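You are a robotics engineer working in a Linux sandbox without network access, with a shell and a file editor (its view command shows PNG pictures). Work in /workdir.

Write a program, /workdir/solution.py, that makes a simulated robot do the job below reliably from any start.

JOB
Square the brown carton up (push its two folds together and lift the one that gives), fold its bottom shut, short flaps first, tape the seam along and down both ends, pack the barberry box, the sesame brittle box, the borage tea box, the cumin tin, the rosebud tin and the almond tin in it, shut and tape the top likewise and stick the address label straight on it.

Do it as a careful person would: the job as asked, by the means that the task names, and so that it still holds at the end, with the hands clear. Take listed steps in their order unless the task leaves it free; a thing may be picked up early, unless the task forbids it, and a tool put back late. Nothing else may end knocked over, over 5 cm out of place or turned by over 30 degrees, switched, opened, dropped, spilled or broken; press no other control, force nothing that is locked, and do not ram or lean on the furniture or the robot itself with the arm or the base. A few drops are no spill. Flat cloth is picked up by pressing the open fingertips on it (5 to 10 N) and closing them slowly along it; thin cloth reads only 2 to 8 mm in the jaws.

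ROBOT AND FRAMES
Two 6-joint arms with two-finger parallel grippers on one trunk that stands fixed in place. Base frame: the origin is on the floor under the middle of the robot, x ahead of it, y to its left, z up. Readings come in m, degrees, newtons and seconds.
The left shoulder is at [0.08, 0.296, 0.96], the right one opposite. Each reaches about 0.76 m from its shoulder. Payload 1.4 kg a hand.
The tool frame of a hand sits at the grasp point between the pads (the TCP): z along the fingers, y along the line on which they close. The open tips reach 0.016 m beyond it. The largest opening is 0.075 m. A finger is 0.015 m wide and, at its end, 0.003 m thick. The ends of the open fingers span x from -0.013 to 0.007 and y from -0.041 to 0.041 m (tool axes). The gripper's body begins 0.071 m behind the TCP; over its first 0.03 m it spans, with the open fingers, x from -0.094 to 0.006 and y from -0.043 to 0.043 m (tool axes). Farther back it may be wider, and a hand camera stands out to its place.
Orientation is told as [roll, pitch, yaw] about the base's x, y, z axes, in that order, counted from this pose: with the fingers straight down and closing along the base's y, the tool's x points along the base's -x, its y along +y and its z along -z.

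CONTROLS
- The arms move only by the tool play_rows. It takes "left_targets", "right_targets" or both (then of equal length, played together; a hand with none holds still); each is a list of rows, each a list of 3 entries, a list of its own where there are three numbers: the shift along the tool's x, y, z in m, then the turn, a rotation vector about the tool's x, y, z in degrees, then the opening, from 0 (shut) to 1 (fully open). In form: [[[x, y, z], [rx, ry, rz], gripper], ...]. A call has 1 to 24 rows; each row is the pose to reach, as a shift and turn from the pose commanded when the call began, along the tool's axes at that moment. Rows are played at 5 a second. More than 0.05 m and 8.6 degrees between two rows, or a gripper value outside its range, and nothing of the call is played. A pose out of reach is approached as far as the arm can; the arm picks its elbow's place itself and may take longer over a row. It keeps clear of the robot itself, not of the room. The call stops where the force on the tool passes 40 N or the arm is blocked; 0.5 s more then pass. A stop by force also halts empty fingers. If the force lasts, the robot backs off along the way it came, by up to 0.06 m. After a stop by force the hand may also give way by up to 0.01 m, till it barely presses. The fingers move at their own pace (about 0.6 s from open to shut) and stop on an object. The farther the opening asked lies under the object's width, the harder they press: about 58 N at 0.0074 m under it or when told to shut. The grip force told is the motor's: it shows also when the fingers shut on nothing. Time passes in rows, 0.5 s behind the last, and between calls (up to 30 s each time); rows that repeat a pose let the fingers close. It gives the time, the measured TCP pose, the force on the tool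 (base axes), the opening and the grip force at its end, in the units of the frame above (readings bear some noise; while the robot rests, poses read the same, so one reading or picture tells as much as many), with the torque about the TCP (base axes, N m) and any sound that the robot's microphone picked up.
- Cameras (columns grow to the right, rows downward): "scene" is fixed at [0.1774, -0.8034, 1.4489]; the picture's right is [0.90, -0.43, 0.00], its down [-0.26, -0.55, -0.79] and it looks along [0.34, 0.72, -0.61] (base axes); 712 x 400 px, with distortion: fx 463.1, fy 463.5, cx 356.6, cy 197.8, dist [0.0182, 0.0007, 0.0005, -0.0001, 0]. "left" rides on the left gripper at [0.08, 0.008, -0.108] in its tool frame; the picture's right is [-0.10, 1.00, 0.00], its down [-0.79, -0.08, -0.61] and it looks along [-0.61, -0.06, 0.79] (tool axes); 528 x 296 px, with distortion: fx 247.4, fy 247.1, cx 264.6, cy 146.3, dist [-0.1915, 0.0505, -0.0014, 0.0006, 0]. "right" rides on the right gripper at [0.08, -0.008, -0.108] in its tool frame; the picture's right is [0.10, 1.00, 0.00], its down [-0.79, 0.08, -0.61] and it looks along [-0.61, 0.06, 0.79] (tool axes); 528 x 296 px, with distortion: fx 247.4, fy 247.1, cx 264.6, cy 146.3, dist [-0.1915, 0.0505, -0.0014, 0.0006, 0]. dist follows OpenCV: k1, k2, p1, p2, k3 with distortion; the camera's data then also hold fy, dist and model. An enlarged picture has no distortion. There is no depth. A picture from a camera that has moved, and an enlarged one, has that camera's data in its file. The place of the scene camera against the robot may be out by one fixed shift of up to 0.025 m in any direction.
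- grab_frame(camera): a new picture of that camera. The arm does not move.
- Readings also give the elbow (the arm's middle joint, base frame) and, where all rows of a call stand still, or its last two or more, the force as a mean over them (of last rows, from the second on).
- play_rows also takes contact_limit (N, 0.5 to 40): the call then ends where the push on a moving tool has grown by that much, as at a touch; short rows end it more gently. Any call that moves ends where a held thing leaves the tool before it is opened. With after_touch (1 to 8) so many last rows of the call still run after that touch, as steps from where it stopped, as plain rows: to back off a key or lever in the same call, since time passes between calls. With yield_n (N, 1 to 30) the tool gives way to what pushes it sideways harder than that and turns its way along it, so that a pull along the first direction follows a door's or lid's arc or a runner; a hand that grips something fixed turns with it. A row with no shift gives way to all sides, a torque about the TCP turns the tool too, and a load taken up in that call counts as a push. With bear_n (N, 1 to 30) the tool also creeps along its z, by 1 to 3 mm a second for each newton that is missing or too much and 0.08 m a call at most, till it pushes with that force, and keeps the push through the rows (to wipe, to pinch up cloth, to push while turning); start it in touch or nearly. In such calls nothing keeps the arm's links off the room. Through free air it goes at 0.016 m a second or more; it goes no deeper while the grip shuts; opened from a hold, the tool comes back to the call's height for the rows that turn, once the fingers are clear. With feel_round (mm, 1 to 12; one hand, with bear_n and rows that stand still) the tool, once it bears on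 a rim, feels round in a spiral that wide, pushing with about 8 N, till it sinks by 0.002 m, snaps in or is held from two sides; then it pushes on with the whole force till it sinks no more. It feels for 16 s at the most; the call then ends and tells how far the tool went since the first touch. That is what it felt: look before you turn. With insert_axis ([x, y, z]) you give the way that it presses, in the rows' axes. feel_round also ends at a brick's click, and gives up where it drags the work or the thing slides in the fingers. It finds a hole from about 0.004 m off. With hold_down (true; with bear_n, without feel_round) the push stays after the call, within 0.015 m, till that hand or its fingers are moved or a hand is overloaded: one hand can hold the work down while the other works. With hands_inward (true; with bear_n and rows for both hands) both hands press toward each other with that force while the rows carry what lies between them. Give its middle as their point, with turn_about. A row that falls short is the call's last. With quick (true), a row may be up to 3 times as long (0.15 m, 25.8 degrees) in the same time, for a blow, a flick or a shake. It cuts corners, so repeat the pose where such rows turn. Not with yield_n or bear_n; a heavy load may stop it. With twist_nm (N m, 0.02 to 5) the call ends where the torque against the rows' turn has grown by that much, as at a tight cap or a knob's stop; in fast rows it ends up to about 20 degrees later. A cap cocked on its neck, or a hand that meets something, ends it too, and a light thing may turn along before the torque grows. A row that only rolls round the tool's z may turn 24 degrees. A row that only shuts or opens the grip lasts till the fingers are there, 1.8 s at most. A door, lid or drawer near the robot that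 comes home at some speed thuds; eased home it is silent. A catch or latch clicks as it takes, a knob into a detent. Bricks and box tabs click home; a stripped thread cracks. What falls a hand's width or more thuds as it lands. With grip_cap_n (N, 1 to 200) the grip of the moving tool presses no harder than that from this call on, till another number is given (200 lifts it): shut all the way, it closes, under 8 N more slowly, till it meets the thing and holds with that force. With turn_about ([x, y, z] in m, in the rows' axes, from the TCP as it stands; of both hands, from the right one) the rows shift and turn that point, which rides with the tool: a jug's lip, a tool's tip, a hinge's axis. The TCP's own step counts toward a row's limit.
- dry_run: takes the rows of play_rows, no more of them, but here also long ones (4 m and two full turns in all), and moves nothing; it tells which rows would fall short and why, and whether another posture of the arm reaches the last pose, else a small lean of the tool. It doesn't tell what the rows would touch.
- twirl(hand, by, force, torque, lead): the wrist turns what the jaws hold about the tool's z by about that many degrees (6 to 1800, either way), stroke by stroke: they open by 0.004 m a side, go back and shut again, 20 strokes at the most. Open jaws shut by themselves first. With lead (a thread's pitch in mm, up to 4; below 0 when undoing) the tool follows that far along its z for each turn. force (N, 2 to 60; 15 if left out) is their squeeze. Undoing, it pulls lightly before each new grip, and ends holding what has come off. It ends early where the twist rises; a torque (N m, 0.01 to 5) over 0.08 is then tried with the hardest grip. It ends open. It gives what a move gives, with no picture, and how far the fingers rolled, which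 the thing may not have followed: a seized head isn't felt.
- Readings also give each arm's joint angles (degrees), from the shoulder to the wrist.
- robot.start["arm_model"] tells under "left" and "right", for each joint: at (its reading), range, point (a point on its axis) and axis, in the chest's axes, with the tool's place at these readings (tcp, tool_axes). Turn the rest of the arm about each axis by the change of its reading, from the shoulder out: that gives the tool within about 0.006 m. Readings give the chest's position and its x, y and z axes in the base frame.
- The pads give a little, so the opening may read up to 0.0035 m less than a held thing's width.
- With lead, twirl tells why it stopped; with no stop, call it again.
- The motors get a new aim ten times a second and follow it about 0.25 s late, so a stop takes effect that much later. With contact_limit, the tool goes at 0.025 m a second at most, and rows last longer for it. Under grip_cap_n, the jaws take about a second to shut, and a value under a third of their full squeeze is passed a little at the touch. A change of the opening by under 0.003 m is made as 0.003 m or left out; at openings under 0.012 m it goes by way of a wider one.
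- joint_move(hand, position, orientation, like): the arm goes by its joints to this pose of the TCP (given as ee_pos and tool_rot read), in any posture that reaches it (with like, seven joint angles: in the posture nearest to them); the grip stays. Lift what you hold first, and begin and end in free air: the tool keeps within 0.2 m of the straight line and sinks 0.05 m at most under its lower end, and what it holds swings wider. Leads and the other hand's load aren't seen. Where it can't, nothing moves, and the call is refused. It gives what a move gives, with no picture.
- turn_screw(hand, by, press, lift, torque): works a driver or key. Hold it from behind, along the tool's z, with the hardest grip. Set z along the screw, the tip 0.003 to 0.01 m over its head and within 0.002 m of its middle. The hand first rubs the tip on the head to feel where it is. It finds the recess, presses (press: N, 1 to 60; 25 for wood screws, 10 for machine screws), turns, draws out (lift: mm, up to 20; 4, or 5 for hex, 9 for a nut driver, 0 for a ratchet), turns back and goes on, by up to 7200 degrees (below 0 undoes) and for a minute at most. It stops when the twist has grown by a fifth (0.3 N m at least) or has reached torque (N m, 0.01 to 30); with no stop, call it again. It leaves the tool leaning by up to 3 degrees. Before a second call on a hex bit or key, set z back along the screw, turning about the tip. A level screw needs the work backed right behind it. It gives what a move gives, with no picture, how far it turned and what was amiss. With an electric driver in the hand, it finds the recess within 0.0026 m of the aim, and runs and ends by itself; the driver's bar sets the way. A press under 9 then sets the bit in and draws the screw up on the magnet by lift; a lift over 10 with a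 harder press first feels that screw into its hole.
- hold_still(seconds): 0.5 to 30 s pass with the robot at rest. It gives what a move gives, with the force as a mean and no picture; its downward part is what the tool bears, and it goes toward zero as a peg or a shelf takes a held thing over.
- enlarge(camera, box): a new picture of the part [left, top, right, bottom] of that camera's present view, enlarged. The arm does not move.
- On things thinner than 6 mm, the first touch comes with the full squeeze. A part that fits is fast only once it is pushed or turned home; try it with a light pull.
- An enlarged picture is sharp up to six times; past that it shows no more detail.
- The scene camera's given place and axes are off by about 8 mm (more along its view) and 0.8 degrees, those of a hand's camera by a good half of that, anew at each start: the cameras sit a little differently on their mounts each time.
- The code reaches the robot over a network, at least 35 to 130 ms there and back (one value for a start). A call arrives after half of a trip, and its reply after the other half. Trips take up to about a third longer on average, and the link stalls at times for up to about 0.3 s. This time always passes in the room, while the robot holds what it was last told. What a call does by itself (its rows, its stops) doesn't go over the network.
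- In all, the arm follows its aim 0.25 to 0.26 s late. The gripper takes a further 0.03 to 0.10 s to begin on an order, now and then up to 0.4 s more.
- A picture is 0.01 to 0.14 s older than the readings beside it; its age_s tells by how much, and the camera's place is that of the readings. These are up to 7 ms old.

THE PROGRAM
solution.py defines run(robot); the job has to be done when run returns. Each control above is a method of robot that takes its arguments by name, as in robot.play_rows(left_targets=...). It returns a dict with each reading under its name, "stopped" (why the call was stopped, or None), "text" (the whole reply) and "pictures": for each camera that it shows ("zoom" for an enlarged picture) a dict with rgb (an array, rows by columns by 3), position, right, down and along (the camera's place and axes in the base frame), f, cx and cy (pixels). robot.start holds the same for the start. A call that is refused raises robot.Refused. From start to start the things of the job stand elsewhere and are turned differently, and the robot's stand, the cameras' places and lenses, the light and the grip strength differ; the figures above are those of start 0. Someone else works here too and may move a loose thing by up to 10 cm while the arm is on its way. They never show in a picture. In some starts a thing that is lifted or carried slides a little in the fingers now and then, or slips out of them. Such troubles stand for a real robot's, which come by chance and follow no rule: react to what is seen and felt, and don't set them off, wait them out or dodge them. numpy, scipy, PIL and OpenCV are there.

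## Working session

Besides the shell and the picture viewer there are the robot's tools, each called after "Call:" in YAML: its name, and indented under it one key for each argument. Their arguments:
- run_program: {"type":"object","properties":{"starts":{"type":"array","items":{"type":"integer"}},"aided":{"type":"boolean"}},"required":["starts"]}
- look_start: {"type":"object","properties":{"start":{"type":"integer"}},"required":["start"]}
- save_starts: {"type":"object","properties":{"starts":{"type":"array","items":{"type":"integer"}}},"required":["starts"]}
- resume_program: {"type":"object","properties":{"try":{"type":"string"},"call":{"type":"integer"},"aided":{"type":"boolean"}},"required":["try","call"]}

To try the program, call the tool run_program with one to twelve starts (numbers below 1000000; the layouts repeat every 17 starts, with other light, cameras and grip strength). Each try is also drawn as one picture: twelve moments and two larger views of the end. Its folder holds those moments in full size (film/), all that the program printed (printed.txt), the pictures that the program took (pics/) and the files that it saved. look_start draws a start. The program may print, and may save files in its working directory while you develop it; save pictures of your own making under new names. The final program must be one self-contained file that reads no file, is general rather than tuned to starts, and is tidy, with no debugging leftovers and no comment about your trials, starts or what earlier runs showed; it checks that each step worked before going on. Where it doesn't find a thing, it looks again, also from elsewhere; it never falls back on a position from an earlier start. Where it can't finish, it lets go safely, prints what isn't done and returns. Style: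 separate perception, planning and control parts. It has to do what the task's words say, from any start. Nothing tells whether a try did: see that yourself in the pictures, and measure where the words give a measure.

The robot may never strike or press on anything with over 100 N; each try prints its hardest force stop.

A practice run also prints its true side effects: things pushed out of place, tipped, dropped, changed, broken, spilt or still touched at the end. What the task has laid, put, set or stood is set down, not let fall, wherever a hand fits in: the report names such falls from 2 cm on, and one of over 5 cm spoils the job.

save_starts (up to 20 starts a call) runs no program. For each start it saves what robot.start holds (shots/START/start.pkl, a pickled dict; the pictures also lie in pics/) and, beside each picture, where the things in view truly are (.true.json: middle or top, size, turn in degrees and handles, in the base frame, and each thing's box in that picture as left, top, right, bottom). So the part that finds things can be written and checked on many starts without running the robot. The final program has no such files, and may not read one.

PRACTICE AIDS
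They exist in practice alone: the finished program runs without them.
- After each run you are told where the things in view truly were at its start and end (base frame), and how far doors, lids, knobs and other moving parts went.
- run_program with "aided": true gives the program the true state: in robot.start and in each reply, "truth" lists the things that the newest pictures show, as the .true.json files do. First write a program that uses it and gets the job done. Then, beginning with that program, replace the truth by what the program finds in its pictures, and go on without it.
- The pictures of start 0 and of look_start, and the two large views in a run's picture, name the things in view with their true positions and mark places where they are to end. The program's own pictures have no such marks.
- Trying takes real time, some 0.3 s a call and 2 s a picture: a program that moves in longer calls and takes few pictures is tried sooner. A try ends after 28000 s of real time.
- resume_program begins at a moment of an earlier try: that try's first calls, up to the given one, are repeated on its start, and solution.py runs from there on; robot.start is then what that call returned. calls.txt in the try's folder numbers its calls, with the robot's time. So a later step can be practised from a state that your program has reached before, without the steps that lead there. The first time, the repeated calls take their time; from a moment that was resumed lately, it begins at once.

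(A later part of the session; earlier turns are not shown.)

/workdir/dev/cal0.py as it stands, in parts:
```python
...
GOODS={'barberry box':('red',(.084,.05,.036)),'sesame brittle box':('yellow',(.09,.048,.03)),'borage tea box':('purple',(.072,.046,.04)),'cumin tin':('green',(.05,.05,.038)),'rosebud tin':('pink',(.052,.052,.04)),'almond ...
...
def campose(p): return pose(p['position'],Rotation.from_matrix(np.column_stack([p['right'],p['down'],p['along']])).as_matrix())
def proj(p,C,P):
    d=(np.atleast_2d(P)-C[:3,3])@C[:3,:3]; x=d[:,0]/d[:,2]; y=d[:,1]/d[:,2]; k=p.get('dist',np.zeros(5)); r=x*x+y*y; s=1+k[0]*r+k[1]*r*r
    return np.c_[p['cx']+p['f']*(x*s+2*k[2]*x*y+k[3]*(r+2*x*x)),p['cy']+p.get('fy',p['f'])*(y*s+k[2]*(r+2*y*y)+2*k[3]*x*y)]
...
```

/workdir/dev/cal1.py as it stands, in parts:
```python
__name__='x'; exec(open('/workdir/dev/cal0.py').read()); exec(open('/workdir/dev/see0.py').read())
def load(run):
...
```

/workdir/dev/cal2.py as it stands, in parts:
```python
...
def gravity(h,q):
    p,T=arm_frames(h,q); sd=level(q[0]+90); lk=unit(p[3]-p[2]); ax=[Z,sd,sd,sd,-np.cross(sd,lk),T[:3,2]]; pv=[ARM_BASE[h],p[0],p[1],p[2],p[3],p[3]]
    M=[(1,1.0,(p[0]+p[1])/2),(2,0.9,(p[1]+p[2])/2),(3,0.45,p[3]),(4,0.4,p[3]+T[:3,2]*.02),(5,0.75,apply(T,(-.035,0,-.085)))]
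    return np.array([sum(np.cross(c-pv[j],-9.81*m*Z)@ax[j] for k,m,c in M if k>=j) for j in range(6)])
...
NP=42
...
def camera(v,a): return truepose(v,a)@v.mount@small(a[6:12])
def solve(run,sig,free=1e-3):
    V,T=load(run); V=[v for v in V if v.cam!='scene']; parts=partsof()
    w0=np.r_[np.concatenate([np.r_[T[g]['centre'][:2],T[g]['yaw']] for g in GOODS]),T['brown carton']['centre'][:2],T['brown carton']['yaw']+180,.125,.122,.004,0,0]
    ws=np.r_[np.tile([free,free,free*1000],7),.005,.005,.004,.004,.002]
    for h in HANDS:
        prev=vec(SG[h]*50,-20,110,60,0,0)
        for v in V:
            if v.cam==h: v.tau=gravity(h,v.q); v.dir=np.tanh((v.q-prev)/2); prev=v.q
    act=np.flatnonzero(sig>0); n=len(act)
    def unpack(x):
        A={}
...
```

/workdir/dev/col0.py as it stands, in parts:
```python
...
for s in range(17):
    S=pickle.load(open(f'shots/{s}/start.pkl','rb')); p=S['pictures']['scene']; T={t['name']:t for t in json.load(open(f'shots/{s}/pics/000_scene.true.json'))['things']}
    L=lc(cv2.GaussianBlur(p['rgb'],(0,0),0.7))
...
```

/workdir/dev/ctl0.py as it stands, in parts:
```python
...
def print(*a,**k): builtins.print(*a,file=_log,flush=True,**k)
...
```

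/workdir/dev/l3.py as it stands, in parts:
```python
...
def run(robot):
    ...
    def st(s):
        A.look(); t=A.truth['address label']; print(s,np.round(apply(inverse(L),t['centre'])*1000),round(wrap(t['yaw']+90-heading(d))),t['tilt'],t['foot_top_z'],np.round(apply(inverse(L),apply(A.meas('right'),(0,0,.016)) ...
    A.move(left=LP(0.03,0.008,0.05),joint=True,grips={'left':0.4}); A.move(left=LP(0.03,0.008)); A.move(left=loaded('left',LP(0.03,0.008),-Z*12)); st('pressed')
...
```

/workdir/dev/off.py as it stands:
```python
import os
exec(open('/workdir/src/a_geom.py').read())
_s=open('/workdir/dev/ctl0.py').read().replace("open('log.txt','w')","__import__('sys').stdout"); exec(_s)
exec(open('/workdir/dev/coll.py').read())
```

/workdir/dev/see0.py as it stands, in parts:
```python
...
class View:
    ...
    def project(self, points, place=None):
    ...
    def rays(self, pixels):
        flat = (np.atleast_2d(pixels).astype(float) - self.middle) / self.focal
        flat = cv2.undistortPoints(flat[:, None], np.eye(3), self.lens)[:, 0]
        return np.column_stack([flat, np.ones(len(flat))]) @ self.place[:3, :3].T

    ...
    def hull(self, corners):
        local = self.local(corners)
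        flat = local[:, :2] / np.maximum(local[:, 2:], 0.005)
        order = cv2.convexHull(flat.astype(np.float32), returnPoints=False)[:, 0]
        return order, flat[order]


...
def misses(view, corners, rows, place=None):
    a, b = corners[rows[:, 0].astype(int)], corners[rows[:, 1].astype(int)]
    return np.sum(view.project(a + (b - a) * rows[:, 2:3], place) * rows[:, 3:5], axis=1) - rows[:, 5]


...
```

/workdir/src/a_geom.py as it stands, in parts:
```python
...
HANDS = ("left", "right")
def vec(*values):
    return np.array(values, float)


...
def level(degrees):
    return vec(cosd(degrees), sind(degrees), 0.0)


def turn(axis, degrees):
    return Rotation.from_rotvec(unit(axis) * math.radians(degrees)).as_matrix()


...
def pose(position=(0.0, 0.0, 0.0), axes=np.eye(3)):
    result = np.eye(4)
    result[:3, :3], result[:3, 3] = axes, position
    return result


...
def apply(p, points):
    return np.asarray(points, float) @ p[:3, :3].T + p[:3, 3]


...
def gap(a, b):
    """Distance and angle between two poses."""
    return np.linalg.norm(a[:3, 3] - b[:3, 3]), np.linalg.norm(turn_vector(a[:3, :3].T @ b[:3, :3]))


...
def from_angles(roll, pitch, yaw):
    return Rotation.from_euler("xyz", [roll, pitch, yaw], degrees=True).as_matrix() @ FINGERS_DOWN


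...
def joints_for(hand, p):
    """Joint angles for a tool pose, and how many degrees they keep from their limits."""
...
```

View /workdir/view/a.png

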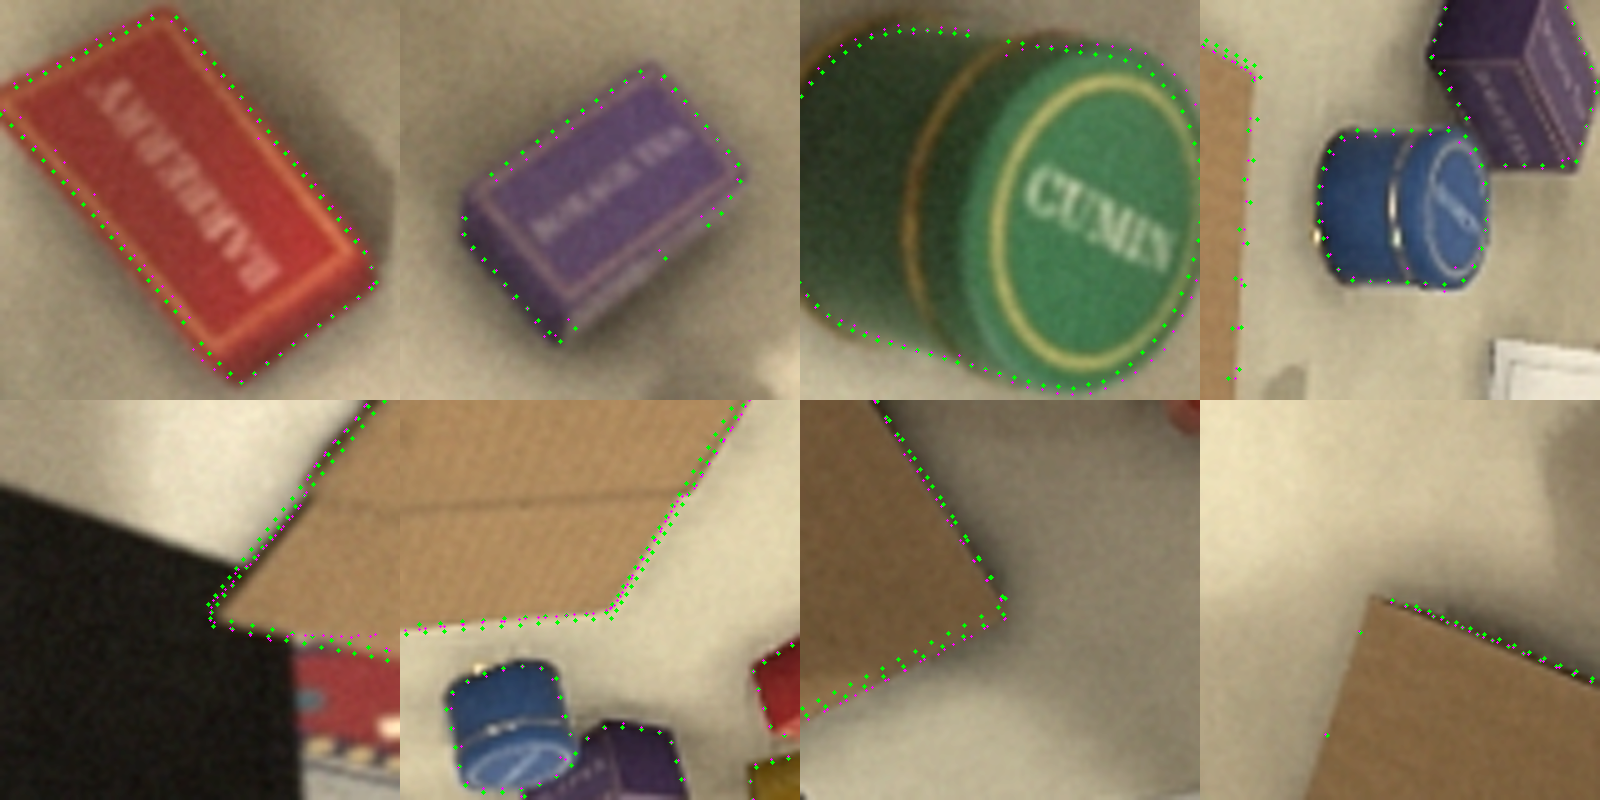

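```bash
cd /workdir && cat > dev/cal4.py <<'E'
exec(open('/workdir/dev/cal2.py').read())
def feats(v):
    m=np.full((v.height,v.width),255,np.uint8)
    for s in v.screens:
        o,_=v.hull(s); P=s[o]; P=np.vstack([P+(np.roll(P,-1,0)-P)*k for k in(0,.25,.5,.75)]); cv2.fillConvexPoly(m,cv2.convexHull(np.clip(v.project(P),-2000,2000).astype(np.int32)),0)
    m=cv2.erode(m,np.ones((13,13),np.uint8)); g=cv2.cvtColor(v.rgb,cv2.COLOR_RGB2GRAY)
    k,d=cv2.SIFT_create(0,3,0.015,10,1.4,True).detectAndCompute(g,m)
    if d is None: return np.zeros((0,3)),np.zeros((0,128),np.float32),np.zeros(0)
    d=np.sqrt(d/d.sum(1,keepdims=True)); r=v.rays(np.array([p.pt for p in k]))@v.place[:3,:3]; return r/np.linalg.norm(r,axis=1,keepdims=True),d,np.array([p.size for p in k])
def epi(P,Q,a,b):
    a=a@P[:3,:3].T; b=b@Q[:3,:3].T; t=Q[:3,3]-P[:3,3]; n1=np.cross(t,a); n2=np.cross(t,b)
    return np.sum(n1*b,1)/np.sqrt((n1*n1).sum(1)+(n2*n2).sum(1))*250
def matches(V,gate):
    M=[]
    for i,v in enumerate(V):
        for j in range(i):
            u=V[j]; (a,d,s),(b,e,t)=v.ft,u.ft
            if len(a)<2 or len(b)<2: continue
            S=d@e.T; k=S.argmax(1); best=S[np.arange(len(a)),k]; mutual=S.argmax(0)[k]==np.arange(len(a)); S[np.arange(len(a)),k]=0
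            ok=mutual&((1-best)<0.6*(1-S.max(1)))&(best>.85)&(s<8); ia=np.flatnonzero(ok); r=epi(v.place,u.place,a[ia],b[k[ia]]); ia=ia[abs(r)<gate]
            if len(ia)>=5: M.append((i,j,a[ia],b[k[ia]]))
    return M
if 'cal4' in sys.argv[0]:
  for run in sys.argv[1:]:
    sig0=np.r_[np.ones(6)*2,vec(4,4,4,.5,.5,.5),vec(0,.2,.2,1,1,1),vec(0,.5,.5,.5,.5,.5),np.ones(6)*.5,vec(20,20,20,.5,.5,0),np.zeros(6)]
    import io,contextlib
    with contextlib.redirect_stdout(io.StringIO()): V,A,w,C,RS=solve(run,sig0)
    for v in V: v.ft=feats(v)
    M=matches(V,4); M=[(i,j,a[:25],b[:25]) for i,j,a,b in M]
    for v in V: v.masks={}; v.light=v.hue=v.saturation=None
    pickle.dump(([v.__dict__ for v in V],A,w,C,RS,M),open(f'/tmp/{run}.m','wb'))
    e=np.concatenate([epi(V[i].place,V[j].place,a,b) for i,j,a,b in M]); print(run,len(M),len(e),np.median(abs(e)))
E
cat > dev/cal5.py <<'E'
exec(open('/workdir/dev/cal4.py').read())
def go(run,on,verbose=True):
    Vd,A0,w,C,RS,M=pickle.load(open(f'/tmp/{run}.m','rb')); V=[]
    for d in Vd: v=View.__new__(View); v.__dict__=d; V.append(v)
    sig=np.r_[np.ones(6)*2*on[0],vec(4,4,4,.5,.5,.5)*on[1],vec(0,.2,.2,1,1,1)*on[2],vec(0,.5,.5,.5,.5,.5)*on[3],np.ones(6)*.5*on[4],vec(20,20,20,.5*(on[5]>1),.5*(on[5]>1),0)*(on[5]>0),np.ones(6)*3*on[6]]
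    act=np.flatnonzero(sig>0); n=len(act); x=np.concatenate([A0[h][act]/sig[act] for h in HANDS])
    I=np.concatenate([[i]*len(a) for i,j,a,b in M]); Jx=np.concatenate([[j]*len(a) for i,j,a,b in M]); a=np.vstack([m[2] for m in M]); b=np.vstack([m[3] for m in M])
    def unpack(x):
        A={}
        for i,h in enumerate(HANDS): A[h]=np.zeros(NP); A[h][act]=x[i*n:i*n+n]*sig[act]
        return A
    def res(x):
        A=unpack(x); P=np.array([camera(v,A[v.cam]) for v in V]); aa=np.einsum('nij,nj->ni',P[I,:3,:3],a); bb=np.einsum('nij,nj->ni',P[Jx,:3,:3],b); t=P[Jx,:3,3]-P[I,:3,3]; n1=np.cross(t,aa); n2=np.cross(t,bb)
        return np.r_[np.sum(n1*bb,1)/np.sqrt((n1*n1).sum(1)+(n2*n2).sum(1))*250,np.concatenate([misses(v,C,R,p) for v,R,p in zip(V,RS,P)])/8]
    for it in range(5):
        e=res(x)
        if it<2: J=np.column_stack([(res(x+d)-e)/.01 for d in np.eye(len(x))*.01])
        W=1/(1+(e/.5)**2); Hs=J.T@(J*W[:,None])+np.eye(len(x)); x=x-np.linalg.solve(Hs,J.T@(W*e)+x)
    e=res(x); A=unpack(x); print(run,on,'epi',np.median(abs(e[:len(I)])).round(3),'sil',(np.median(abs(e[len(I):]))*8).round(3))
    if verbose:
      for h in HANDS:
        for k,nm in enumerate(('offs','mount','flex','gsign','dir','base','links')):
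            if sig[6*k:6*k+6].any(): print('  ',h,nm,A[h][6*k:6*k+6].round(2))
for on in sys.argv[2:]: go(sys.argv[1],[int(c) for c in on],on==sys.argv[-1])
E
python3 dev/cal4.py 061_start13 & python3 dev/cal4.py 061_start3; wait; L="1100010 1110010 1110110 1111110 1111120 1111121"; python3 dev/cal5.py 061_start13 $L >/tmp/o1 & python3 dev/cal5.py 061_start3 $L > /tmp/o2; wait; cat /tmp/o1 /tmp/o2
```

```text
061_start13 9703 median 0.667 rms 1.136 dims [ 0.1266  0.1241  0.003  -0.0008 -0.0022]
   left offs [-0.06 -0.53  0.38 -1.51 -0.56 -1.91]
   left mount [-2.11 -7.27  2.52  0.16  0.04 -0.07]
   left flex [0.   0.06 0.   0.32 0.27 0.06]
   left gsign [0.   0.06 0.02 0.01 0.07 0.07]
   left dir [-0.12 -0.02 -0.01  0.01 -0.08  0.07]
   left base [-5.12  2.32 -2.21  0.2  -0.64  0.  ]
   right offs [ 0.1   0.39  0.38 -3.41 -0.72  0.68]
   right mount [ 0.16  0.23  2.92 -0.25 -0.08 -0.03]
   right flex [ 0.    0.04 -0.01  0.12 -0.35 -0.02]
   right gsign [0.   0.03 0.02 0.23 0.33 0.03]
   right dir [-0.09 -0.05 -0.02 -0.02 -0.06 -0.05]
   right base [-12.52  -0.42  -0.63   0.13  -1.02   0.  ]
   per part [(444, (0.31), (0.49)), (864, (-0.22), (0.46)), (777, (0.7), (0.73)), (332, (0.22), (0.54)), (286, (-0.24), (0.55)), (60, (1.45), (1.45)), (1956, (-0.12), (0.7)), (1284, (-1.0), (1.28)), (1682, (0.57), (0.77)), (2018, (0.04), (0.41))]
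061_start3 10927 median 0.649 rms 1.118 dims [ 0.1263  0.1242  0.002  -0.0013 -0.0031]
   left offs [-0.22 -0.75 -0.07  4.5  -1.08 -1.88]
   left mount [ 3.76 -0.34 -0.39 -0.38  0.26 -0.09]
   left flex [ 0.    0.07 -0.01  0.49  0.24 -0.11]
   left gsign [ 0.    0.35 -0.   -0.01  0.16  0.06]
   left dir [-0.1  -0.04 -0.02  0.01 -0.06  0.04]
   left base [17.13  6.05 -6.09  0.12 -0.48  0.  ]
   right offs [-0.77  0.75  0.1  -0.22  2.17 -1.7 ]
   right mount [-2.37 -2.46 -3.22  0.05 -0.35 -0.31]
   right flex [ 0.    0.    0.01  0.05  0.47 -0.09]
   right gsign [ 0.    0.05  0.01  0.35  0.03 -0.09]
   right dir [-0.04  0.01 -0.02 -0.05  0.04 -0.08]
   right base [ 0.92 -2.78 -3.07  0.19 -0.95  0.  ]
   per part [(757, (-0.16), (0.5)), (612, (-0.26), (0.45)), (736, (0.24), (0.48)), (621, (-0.37), (0.71)), (267, (-0.17), (0.52)), (843, (0.69), (0.76)), (2195, (-0.03), (0.7)), (1212, (-0.76), (0.99)), (1896, (0.39), (0.84)), (1788, (0.09), (0.38))]
061_start13 1085 21492 0.38887573105444184
061_start3 920 15724 0.43192407144167305
061_start13 [1, 1, 0, 0, 0, 1, 0] epi 0.468 sil 0.962
061_start13 [1, 1, 1, 0, 0, 1, 0] epi 0.381 sil 0.887
061_start13 [1, 1, 1, 0, 1, 1, 0] epi 0.307 sil 0.889
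061_start13 [1, 1, 1, 1, 1, 1, 0] epi 0.292 sil 0.857
061_start13 [1, 1, 1, 1, 1, 2, 0] epi 0.291 sil 0.77
061_start13 [1, 1, 1, 1, 1, 2, 1] epi 0.282 sil 0.775
   left offs [-0.03  0.12 -0.39 -1.53 -0.65 -1.65]
   left mount [-3.13 -7.48  1.51  0.11  0.27 -0.27]
   left flex [ 0.    0.03  0.06  0.37  0.34 -0.41]
   left gsign [ 0.    0.21 -0.03  0.05  0.06  0.08]
   left dir [-0.12 -0.01  0.03  0.06 -0.02  0.  ]
   left base [-4.35  0.88  1.32  0.39 -0.61  0.  ]
   left links [ 0.17  1.08  2.11  0.58 -3.7   0.17]
   right offs [ 0.02 -0.44  0.98 -3.21 -0.6   0.69]
   right mount [-0.31 -0.25  3.08 -0.22 -0.04 -0.18]
   right flex [ 0.    0.07 -0.04  0.33  0.33 -0.08]
   right gsign [ 0.    0.02  0.05 -0.04  0.16  0.14]
   right dir [-0.14 -0.04 -0.05 -0.02 -0.06 -0.05]
   right base [-13.28   0.5   -2.11   0.13  -0.9    0.  ]
   right links [-0.06 -1.46 -1.69 -0.62  5.01  0.22]
061_start3 [1, 1, 0, 0, 0, 1, 0] epi 0.497 sil 0.96
061_start3 [1, 1, 1, 0, 0, 1, 0] epi 0.396 sil 0.851
061_start3 [1, 1, 1, 0, 1, 1, 0] epi 0.328 sil 0.825
061_start3 [1, 1, 1, 1, 1, 1, 0] epi 0.29 sil 0.829
061_start3 [1, 1, 1, 1, 1, 2, 0] epi 0.286 sil 0.724
061_start3 [1, 1, 1, 1, 1, 2, 1] epi 0.283 sil 0.729
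   left offs [-0.16 -0.46  0.05  4.62 -1.12 -1.88]
   left mount [ 3.13  0.28 -2.53 -0.4   0.34 -0.01]
   left flex [ 0.    0.05 -0.02  0.28  0.21 -0.22]
   left gsign [0.   0.27 0.   0.14 0.19 0.07]
   left dir [-0.15 -0.08 -0.11 -0.04 -0.05 -0.01]
   left base [17.66  4.52 -6.81  0.21 -0.61  0.  ]
   left links [ 0.21 -0.48  0.02 -0.03  1.5  -0.3 ]
   right offs [-0.75  0.57 -0.03  0.16  2.12 -1.68]
   right mount [-3.3  -2.91 -3.6  -0.01 -0.23 -0.22]
   right flex [ 0.    0.03  0.01  0.12  0.38 -0.91]
   right gsign [ 0.   -0.    0.    0.18  0.06 -0.01]
   right dir [-0.09  0.   -0.02 -0.03  0.01 -0.11]
   right base [ 1.11 -2.9  -5.5   0.14 -0.99  0.  ]
   right links [ 0.5  -0.81 -0.78  0.93  1.11 -0.04]
```

```bash
cd /workdir
cat > dev/top2.py <<'E'
__name__='x'; exec(open('/workdir/dev/cal0.py').read())
import json
ims=[]; k=330
px=lambda P:np.c_[(0.72-np.atleast_2d(P)[:,1])*k*.8,(0.95-np.atleast_2d(P)[:,0])*k*.8].round().astype(np.int32)
for s in range(17):
    S=pickle.load(open(f'shots/{s}/start.pkl','rb')); p=S['pictures']['scene']; T={}
    for c in('scene','left','right'): T.update({t['name']:t for t in json.load(open(f'shots/{s}/pics/000_{c}.true.json'))['things']})
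    g=np.mgrid[0:215,0:390]; P=np.c_[(0.95-g[0]/k/.8).ravel(),(0.72-g[1]/k/.8).ravel(),np.full(g[0].size,.74)]; uv=proj(p,campose(p),P).reshape(215,390,2).astype(np.float32)
    im=np.ascontiguousarray(cv2.remap(p['rgb'],uv[...,0],uv[...,1],cv2.INTER_LINEAR))
    def rect(c,yaw,lo,hi,col): cv2.polylines(im,[px(apply(pose(c,turn(Z,yaw)),[(lo[0],lo[1],0),(hi[0],lo[1],0),(hi[0],hi[1],0),(lo[0],hi[1],0)]))],True,col,1)
    for n,t in T.items():
        if n in GOODS or n=='address label': h=np.array(t['size'])/2; rect(t['centre'],t['yaw'],-h,h,(0,255,255))
        if n=='brown carton': rect(t['centre'],t['yaw'],(-.11,-.125),(.26,.125),(0,255,0))
        if 'gun' in n or 'dispenser' in n or 'tape' in n: h=np.array(t['size'])/2; rect(t['centre'],t['yaw'],-h,h,(255,255,0))
    for y in(.3,-.3): cv2.circle(im,tuple(px(vec(.06,y))[0]),int(.58*k*.8),(255,0,255),1)
    cv2.circle(im,tuple(px(vec(.44,0))[0]),int(.133*k*.8),(255,255,255),1); cv2.putText(im,str(s),(3,15),0,.5,(255,255,255),1); ims.append(im)
ims+=[im*0]*3
cv2.imwrite('view/a.png',np.vstack([np.hstack(ims[k:k+4]) for k in range(0,20,4)])[:,:,::-1])
E
python3 dev/top2.py
```

```text
(no output)
```

View /workdir/view/a.png

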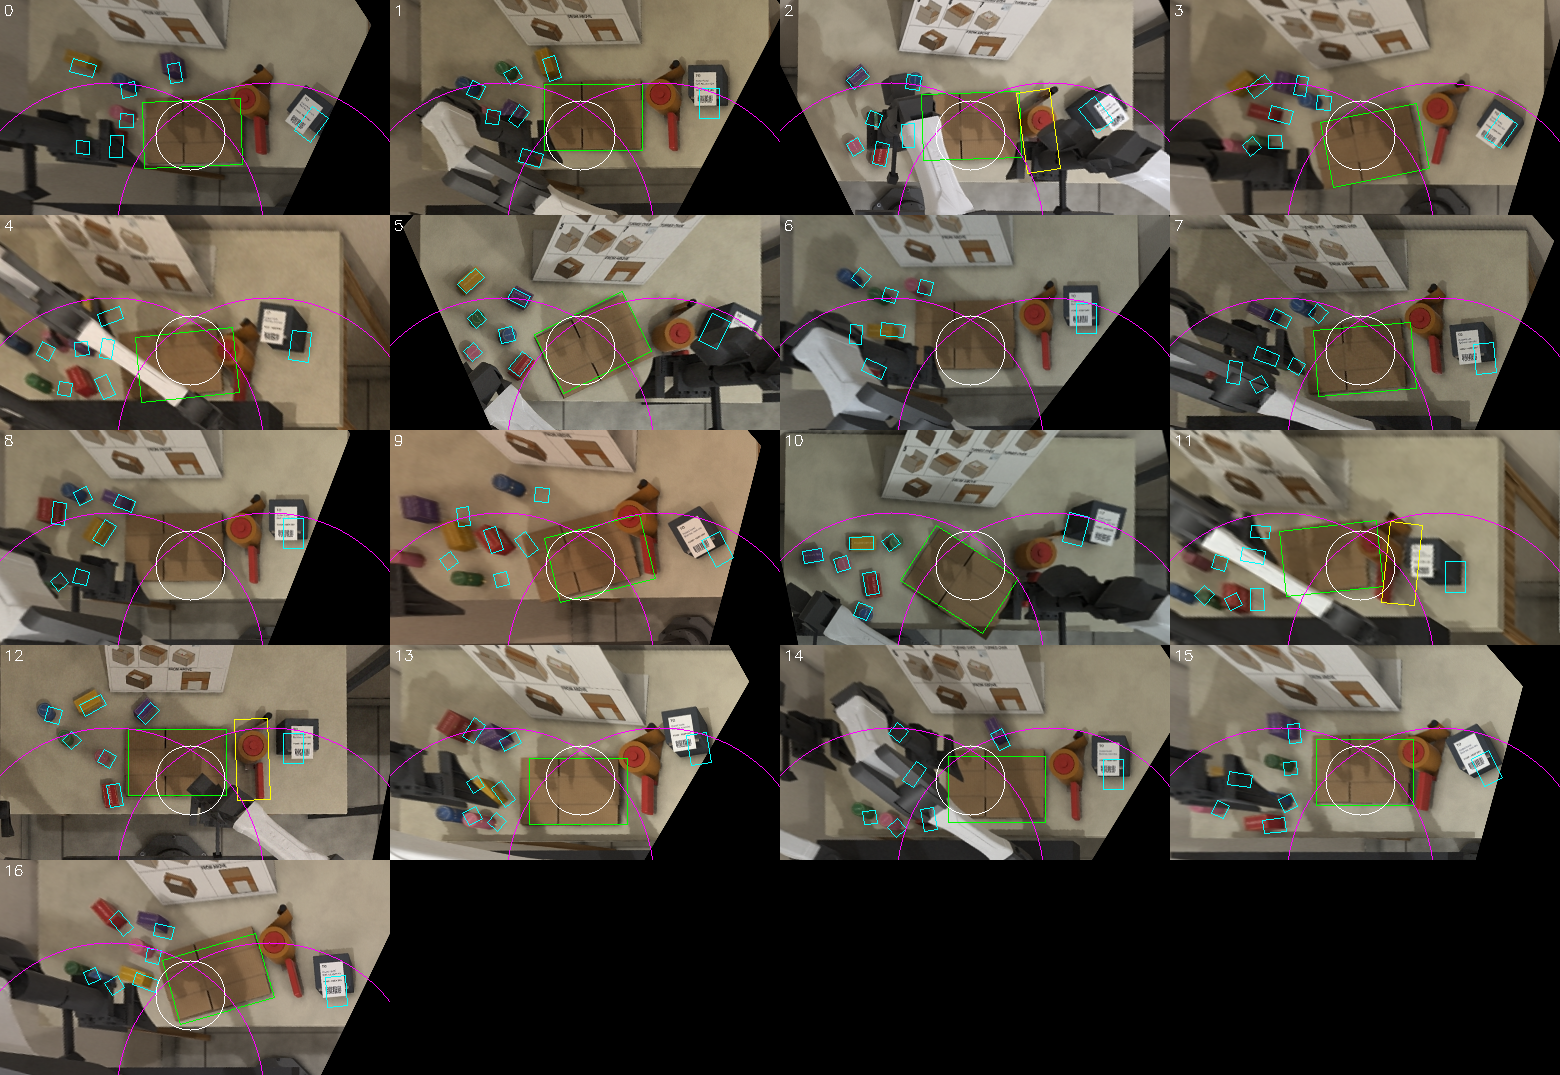

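```bash
cd /workdir && python3 - <<'E'
exec(open('dev/off.py').read())
import glob
T={}
for r in pickle.load(open(glob.glob('runs/055*/moves.pkl')[0],'rb'))[-1:]:
    T={t['name']:t for t in r[2].get('truth',[])}
c=T['brown carton']; print(c)
u=level(c['yaw']+180)
W=[np.array(T[n]['centre']) for n in('brown carton','brown carton back wall') if n in T]; m=np.mean(W,0); v=np.cross(u,Z); f=lambda p:np.round(vec((p-m)@u,(p-m)@v,p[2]-.74)*1000,1)
for n,t in T.items():
    if 'carton' in n: print(n[13:],f(np.array(t.get('centre',t.get('top')))),f(np.array(t['pivot'])) if 'pivot' in t else '',t.get('now'),t.get('size',''))
    elif 'tin' not in n and 'box' not in n: print(t)
E
cat dev/e4.py | head -60
```

```text
{'name': 'brown carton', 'centre': [0.403, -0.078, 0.792], 'size': [0.22, 0.101, 0.004], 'yaw': 178.0, 'tilt': 90, 'foot_top_z': [0.742, 0.843]}
 [ 3.2 76.9 52. ]  None [0.22, 0.101, 0.004]
{'name': 'address label', 'centre': [0.558, -0.449, 0.815], 'size': [0.076, 0.114, 0.0], 'yaw': -81.0, 'tilt': 0, 'foot_top_z': [0.814, 0.816]}
back top flap [ -3.2 -77.9 141. ] [ -3.2 -76.9 103. ] -1.1 
{'name': 'red tape gun', 'centre': [0.344, -0.327, 0.769], 'size': [0.307, 0.125, 0.058], 'yaw': 69.0, 'tilt': 0, 'foot_top_z': [0.74, 0.798], 'handles': [[0.326, -0.42, 0.769]]}
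front top flap [  3.2  75.9 141. ] [  3.2  76.9 103. ] 1.2 
back wall [ -3.2 -76.9  52. ] [-113.2  -74.1   52. ] 92.6 
front bottom flap [ 3.9 38.9  2. ] [ 3.2 76.9  2. ] 90.2 
back bottom flap [ -3.9 -38.9   2. ] [ -3.2 -76.9   2. ] 90.2 
right top flap [-110.5    0.9  137. ] [-111.5    0.9   99. ] 1.2 
right wall [-111.6   -0.1   52. ] [-106.9   75.8   52. ] 87.4 
def run(robot):
    A=Arms(robot)
    L=pose((0.42,0.12,0.95),tool_axes(unit(vec(0,-0.7,-0.7)),vec(0,1,-1)))
    A.move(right=pose((0.42,-0.2,0.88),from_angles(0,0,0)),joint=True)
    A.move(left=L,joint=True); p=A.look('left')['pictures']['left']; print(p['position'],p['along'],p['right'])
    out=[]
    for g in (1.0,0.0):
        for yaw in (0,-45,-90):
            A.move(right=pose((0.42,-0.2,0.88),from_angles(0,0,yaw)),joint=True,grips={'right':g})
            r=A.look('left',[195,118,365,213]); z=r['pictures']['zoom']; out.append((A.meas('right'),z))
    pickle.dump(out,open('hand.pkl','wb'))
```

```bash
cd /workdir && cat dev/c1.py dev/c2.py dev/c3.py; grep -n "" runs/011*/solution.py | sed -n '/def run/,$p' | cut -d: -f2- | head -50
```

```text
def run(robot):
    A=Arms(robot); A.setgrip('right',1.0); A.move(right=shifted(turned_about(A.cmd['right'],A.cmd['right'][:3,3],Y,-15),Z*0.08))
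    c,u,w,th=tube(A); A.state('free')
    pin=lambda h,c,u,w: shifted(pinch(h,c,u,w),Z*0.008-w*0.008)
    P={h:pin(h,c,u,w) for h in HANDS}
    A.move(**{h:relax(h,shifted(P[h],Z*0.08)) for h in HANDS},joint=True,grips={'left':0.6,'right':0.6})
    A.move(**{h:[relax(h,shifted(P[h],Z*0.04),6),P[h]] for h in HANDS},step=0.02); A.move(**P,grips={'left':0,'right':0},grip_cap_n=25); A.move(**P); A.state('pinched',HANDS)
    c2=vec(0.42,0,0.915); u2=level(95)
    W={h:[] for h in HANDS}
    for k in np.linspace(0,1,9)[1:]:
        uu=level(heading(u)+(95-heading(u))*k); t=th+(90-th)*k; ww=-uu*cosd(t)+np.cross(uu,Z)*sind(t)
        for h in HANDS: W[h].append(pin(h,c+(c2-c)*k+Z*0.008*(k<1),uu,ww))
    A.move(**W,step=0.015)
    dv=0; v=np.cross(u2,Z)
    for k in range(3):
        th=tube(A)[3]; A.state('square',HANDS); dv+=(90-th)*0.0036
        if abs(90-th)<1: break
        A.move(**{h:shifted(W[h][-1],SG[h]*v*dv/2) for h in HANDS})
    h,o='left','right'; PR=A.cmd[o]
    for a,g in ((6,0),(12,0),(18,0.25),(30,0.55),(45,0.55),(60,0.55),(75,0.55),(90,0.55),(105,0.55),(120,0.55),(135,0.55)):
        C,f,T=foldrow(h,c2,u2,a,g,dv/2); f[2]=0
        A.move(left=C,right=loaded(o,PR,-f-Z*4),grips={h:g},step=0.008); A.state(a,HANDS[:1])
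    A.zoom(c2,0.15)
    A.move(left=[foldrow(h,c2,u2,a,g,dv/2,0)[0] for a in(110,90,70,50,35)],step=0.015); A.state('up'); A.zoom(c2,0.15)
def run(robot):
    A=Arms(robot); c,u,w,th=tube(A); A.state('start',HANDS)
    bp=lambda c,u: longfold('left',1,c,u,0,0,0,0.085,50,0.05)[0]
    B=bp(c,u)
    A.move(left=[shifted(A.cmd['left'],Z*0.06),relax('left',shifted(B,Z*0.06))],grips={'left':0.6}); A.move(left=[relax('left',shifted(B,Z*0.04),5),B],step=0.02); A.setgrip('left',0.0); A.move(left=B); A.state('anchored',HANDS); print(A.last['left_grip_width'])
    c2=vec(0.42,0,0.915); u2=level(95); h,o='right','left'; dv=-0.005
    for aa in (((6,0),(12,0)),((18,0.25),),((30,0.55),(45,0.55),(60,0.55),(75,0.55),(90,0.55),(105,0.55),(120,0.55))):
        R=[foldrow(h,c2,u2,a,g,dv) for a,g in aa]; g=aa[0][1]
        A.move(right=[r[0] for r in R],left=[loaded(o,B,-r[1]*vec(1,1,0)-Z*4) for r in R],grips={h:g},step=0.008)
    A.state('over',HANDS[1:])
    A.move(right=[foldrow(h,c2,u2,a,g,dv,0)[0] for a in(110,90,70,50,35)],left=B,step=0.015); A.move(right=shifted(A.cmd[h],Z*0.07)); A.move(right=pose((0.33,-0.25,1.0),from_angles(0,-25,0)),joint=True,grips={h:1})
    c,u,w,th=tube(A); A.state('up')
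    c3=vec(0.44,0,0.915); u3=level(150)
    A.move(left=[bp(c+(c3-c)*k+Z*0.002*(k<1),level(heading(u)+(150-heading(u))*k)) for k in np.linspace(0.1,1,10)],step=0.015)
    c,u,w,th=tube(A); A.state('turned'); print(c)
    S=spanshort(c,u,0.012,-0.022,25,0)
    A.move(right=shifted(S,-S[:3,2]*0.08+Z*0.04),joint=True); A.move(right=[shifted(S,-S[:3,2]*0.08),S],step=0.015); A.state('span',HANDS); A.look('right')
    h='left'
    for b,lam,g,F in ((10,-13,0,0),(20,-26,0,0),(36,-42,0,0),(45,-25,0.45,7),(60,-5,0.45,8),(75,5,0.45,9),(90,15,0,12)):
        T,p,n=longfold(h,1,c3,u3,b,lam,g,0.085,50,0.05)
        A.move(left=loaded(h,T,n*F-Z*(8 if b<70 else 3),p),grips={h:g},step=0.008,ang=5); A.state(b,HANDS)
        if b==36: A.zoom(c,0.15)
    A.zoom(c,0.15)
    A.move(right=shifted(S,-S[:3,2]*0.1),step=0.015); A.state('out',HANDS)
def tipof(T): return T[:3,3]+T[:3,2]*0.016
def run(robot):
    A=Arms(robot); c,u,w,th=tube(A); A.state('start',HANDS)
    c3=vec(0.44,0,0.915); u3=level(150); v=np.cross(u3,Z); S=A.cmd['right']
    A.setgrip('left',0.0,grip_cap_n=8)
    for b,lam,g,F in ((50,-40,0.11,9),(62,-36,0.23,11),(72,-28,0.36,12)):
        T,p,n=longfold('left',1,c3,u3,b,lam,g,0.085,50,0.05)
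        A.move(left=loaded('left',T,-Z*F,p),step=0.008,ang=5); A.look(); A.state(b,HANDS[:1]); print(A.last['left_grip_width'],A.last['left_grip_force'],(tipof(A.meas('left'))-tipof(T))*1000)
    A.zoom(c,0.15)
    A.move(right=shifted(S,-S[:3,2]*0.11),step=0.015); c,u,w,th=tube(A); A.state('out')
    for b,lam,be,g,F in ((74,-22,48,0.55,12),(82,-5,42,0.55,14),(90,15,35,0.55,22),(90,18,35,0,24)):
        T,p,n=longfold('left',1,c3,u3,b,lam,g,0.085,be,0.05)
        A.move(left=loaded('left',T,-Z*F,p),grips={'left':g},step=0.008,ang=5); A.look(); A.state(b,HANDS[:1])
    L=T; c,u,w,th=tube(A); v=np.cross(u,Z)
    fp=lambda b: frontpush(c,u,b,0.045,40,-22,0,0.06)
    T0=fp(0)[0]
    A.move(right=[relax('right',shifted(T0,Z*0.05-v*0.03)),shifted(T0,-v*0.02)],joint=True,grips={'right':0})
    F=0
    for b in (0,8,16,26,36,48,60,72,84,90):
        T,pp,nn=fp(b); F+=3 if b==8 else 1.5 if 8<b<30 else 0; f=nn*F
        A.move(right=loaded('right',T,f,pp),left=loaded('left',L,-Z*24-f*vec(1,1,0)*0.7,p),step=0.008); A.look()
        e=tipof(T)-tipof(A.meas('right')); lag=e@nn; A.state(f"{b} F{F:.1f} lag{lag*1000:.1f} slide{e@np.cross(u,nn)*1000:.1f}")
        if b: F=min(16,max(2,F+lag*350))
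    A.zoom(c,0.15); TR=T; A.move(right=loaded('right',T,-Z*15,pp))
    for lam,g,F in((18,0.6,14),(0,0.6,22)):
        T,p,n=longfold('left',1,c3,u3,90,lam,g,0.085,35,0.05)
        A.move(left=loaded('left',T,n*F,p if lam else None),grips={'left':g},step=0.008,ang=5); A.look(); A.state(lam,HANDS)
    A.move(right=shifted(TR,-TR[:3,2]*0.1),step=0.015); A.look(); A.state('out',HANDS); A.zoom(c,0.15)
def run(robot):
    A=Arms(robot); C=vec(0.398,0.084,0.74); v=X; u=Y
    P=lambda a,b,z: C+u*a+v*b+Z*z
    RL=tool_axes(-Z*cosd(38)-u*sind(38),-v); RR=tool_axes(-Z*cosd(30)+u*sind(30),-v)
    zl,zr=-0.001,0.002
    for hl,hr in((0.004,0.007),):
        TL,TR=tip(P(0.118,0,zl+hl),RL),tip(P(-0.270,0,zr+hr),RR)
        A.move(left=TL,right=TR,step=0.005); A.fix('left',TL); A.fix('right',TR)
        A.move(left=shifted(A.cmd['left'],-u*0.014),right=shifted(A.cmd['right'],u*0.018),step=0.003)
        ML,MR=A.meas('left'),A.meas('right'); A.state(f'{hl} {hr}',HANDS)
        A.move(left=loaded('left',ML,-u*6),right=loaded('right',MR,u*6),step=0.005)
        MR=shifted(MR,Z*0.018)
        for F in (6,10,14,18,22,26,30,33):
            A.move(left=loaded('left',ML,-u*F-Z*0.06*F),right=loaded('right',MR,u*F+Z*0.06*F),step=0.005)
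            A.state(F,HANDS)
            if F==10: zoomat(A,'right',A.meas('right')[:3,3]+A.meas('right')[:3,2]*0.016,50); zoomat(A,'left',A.meas('left')[:3,3]+A.meas('left')[:3,2]*0.016,50); A.look('scene')
            if A.truth['brown carton right wall']['now']>6: break
        for a,F in((12,15),(20,10),(30,6),(45,4)):
            M=shifted(MR,Z*(0.15*sind(a)-0.005-0.018)+u*0.15*(1-cosd(a)))
            A.move(left=loaded('left',ML,-u*F-Z*0.06*F),right=loaded('right',M,u*F+Z*0.06*F),step=0.005)
            A.state(a,HANDS)
        A.zoom(P(-0.07,0,0.06))
```

```bash
cd /workdir && cat > /tmp/f.py <<'E'
exec(open('/workdir/dev/cal2.py').read())
for run in('061_start13','061_start3'):
  R=pickle.load(open(f'runs/{run}/moves.pkl','rb'))
  for h in HANDS:
    E=[];Dd=[];G=[];prev=None;P=[]
    for t,cmd,r,bad,g in R:
        qc=joints_for(h,cmd[h])[0]; M=pose(r[h+'_ee_pos'],from_angles(*r[h+'_tool_rot'])); qr=joints_for(h,M)[0]
        if prev is not None and abs(qc-prev).max()>1: E.append(qr-qc); Dd.append(np.tanh((qc-prev)/2)); G.append(gravity(h,qr)); P.append(gap(M,cmd[h])[0])
        prev=qc
    E,Dd,G=map(np.array,(E,Dd,G)); out=[]
    for j in range(6):
        Am=np.c_[np.ones(len(E)),Dd[:,j],G[:,j]]; x=np.linalg.lstsq(Am,E[:,j],rcond=1e-3)[0]; out.append(f"{x.round(2)} {np.std(E[:,j]-Am@x):.2f}")
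    print(run,h,len(E),np.percentile(P,[50,90]).round(4),*out,sep=' | ')
E
python3 /tmp/f.py; cat dev/res.py; sed -n 1,12p runs/061_start13/calls.txt | cut -c1-150; tail -3 runs/061_start13/calls.txt | cut -c1-200; sed -n 1,8p runs/060*/calls.txt | cut -c1-120; tail -2 runs/060*/calls.txt | cut -c1-120
```

```text
061_start13 | left | 28 | [0.0022 0.0036] | [-0.01 -0.15  0.  ] 0.22 | [-0.07 -0.45  0.01] 0.22 | [ 0.39 -0.27 -0.07] 0.45 | [-0.18 -0.24 -0.02] 0.48 | [-0.02 -0.19  0.18] 0.23 | [-0.13 -0.06 -1.83] 0.33
061_start13 | right | 27 | [0.0026 0.0048] | [ 0.06 -0.16  0.  ] 0.18 | [ 0.39 -0.3  -0.03] 0.29 | [ 0.21 -0.36 -0.07] 0.36 | [ 0.18 -0.1  -0.19] 0.50 | [ 0.04 -0.23 -0.02] 0.23 | [ 0.   -0.21 -0.71] 0.25
061_start3 | left | 28 | [0.0019 0.0038] | [ 0.04 -0.1   0.  ] 0.15 | [-0.24 -0.15  0.02] 0.32 | [ 0.19 -0.08 -0.05] 0.30 | [ 0.39 -0.37 -0.16] 0.65 | [ 0.01 -0.22 -0.12] 0.20 | [ 0.06 -0.11 -3.17] 0.42
061_start3 | right | 27 | [0.002  0.0036] | [-0.02 -0.14  0.  ] 0.13 | [ 0.02 -0.27 -0.01] 0.20 | [-0.06 -0.23  0.02] 0.27 | [ 0.21 -0.31 -0.09] 0.49 | [ 0.03 -0.26 -0.05] 0.19 | [-0.09 -0.21 -0.85] 0.35
import sys,glob,pickle,numpy as np
d=glob.glob('/workdir/runs/'+sys.argv[1]+'*')[0]; call=int(sys.argv[2])
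t=[float(l.split()[1]) for l in open(d+'/calls.txt') if l.split() and l.split()[0]==str(call)][0]
R=pickle.load(open(glob.glob(d+'/**/moves.pkl',recursive=True)[0],'rb'))
r=[x for x in R if x[0]<=t+0.06][-1]
print('CMD0={'+','.join(f"'{h}':np.array({r[1][h].tolist()})" for h in r[1])+'}')
print('GRIP0=',r[4] if len(r)>4 else None)
1 3.6 s play_rows
2 3.8 s grab_frame
3 6.6 s play_rows
4 6.7 s grab_frame
5 8.3 s play_rows
6 8.4 s grab_frame
7 11.3 s play_rows
8 11.4 s grab_frame
9 12.6 s play_rows
10 12.7 s grab_frame
11 14.8 s play_rows
12 14.9 s grab_frame
112 144.7 s enlarge
113 144.8 s enlarge
114 144.9 s enlarge
1 1.8 s play_rows
2 3.2 s play_rows
3 4.2 s play_rows
4 5.3 s play_rows
5 6.3 s play_rows
6 7.3 s play_rows
7 9.1 s play_rows
8 10.1 s play_rows
335 371.7 s grab_frame
336 371.9 s enlarge
```

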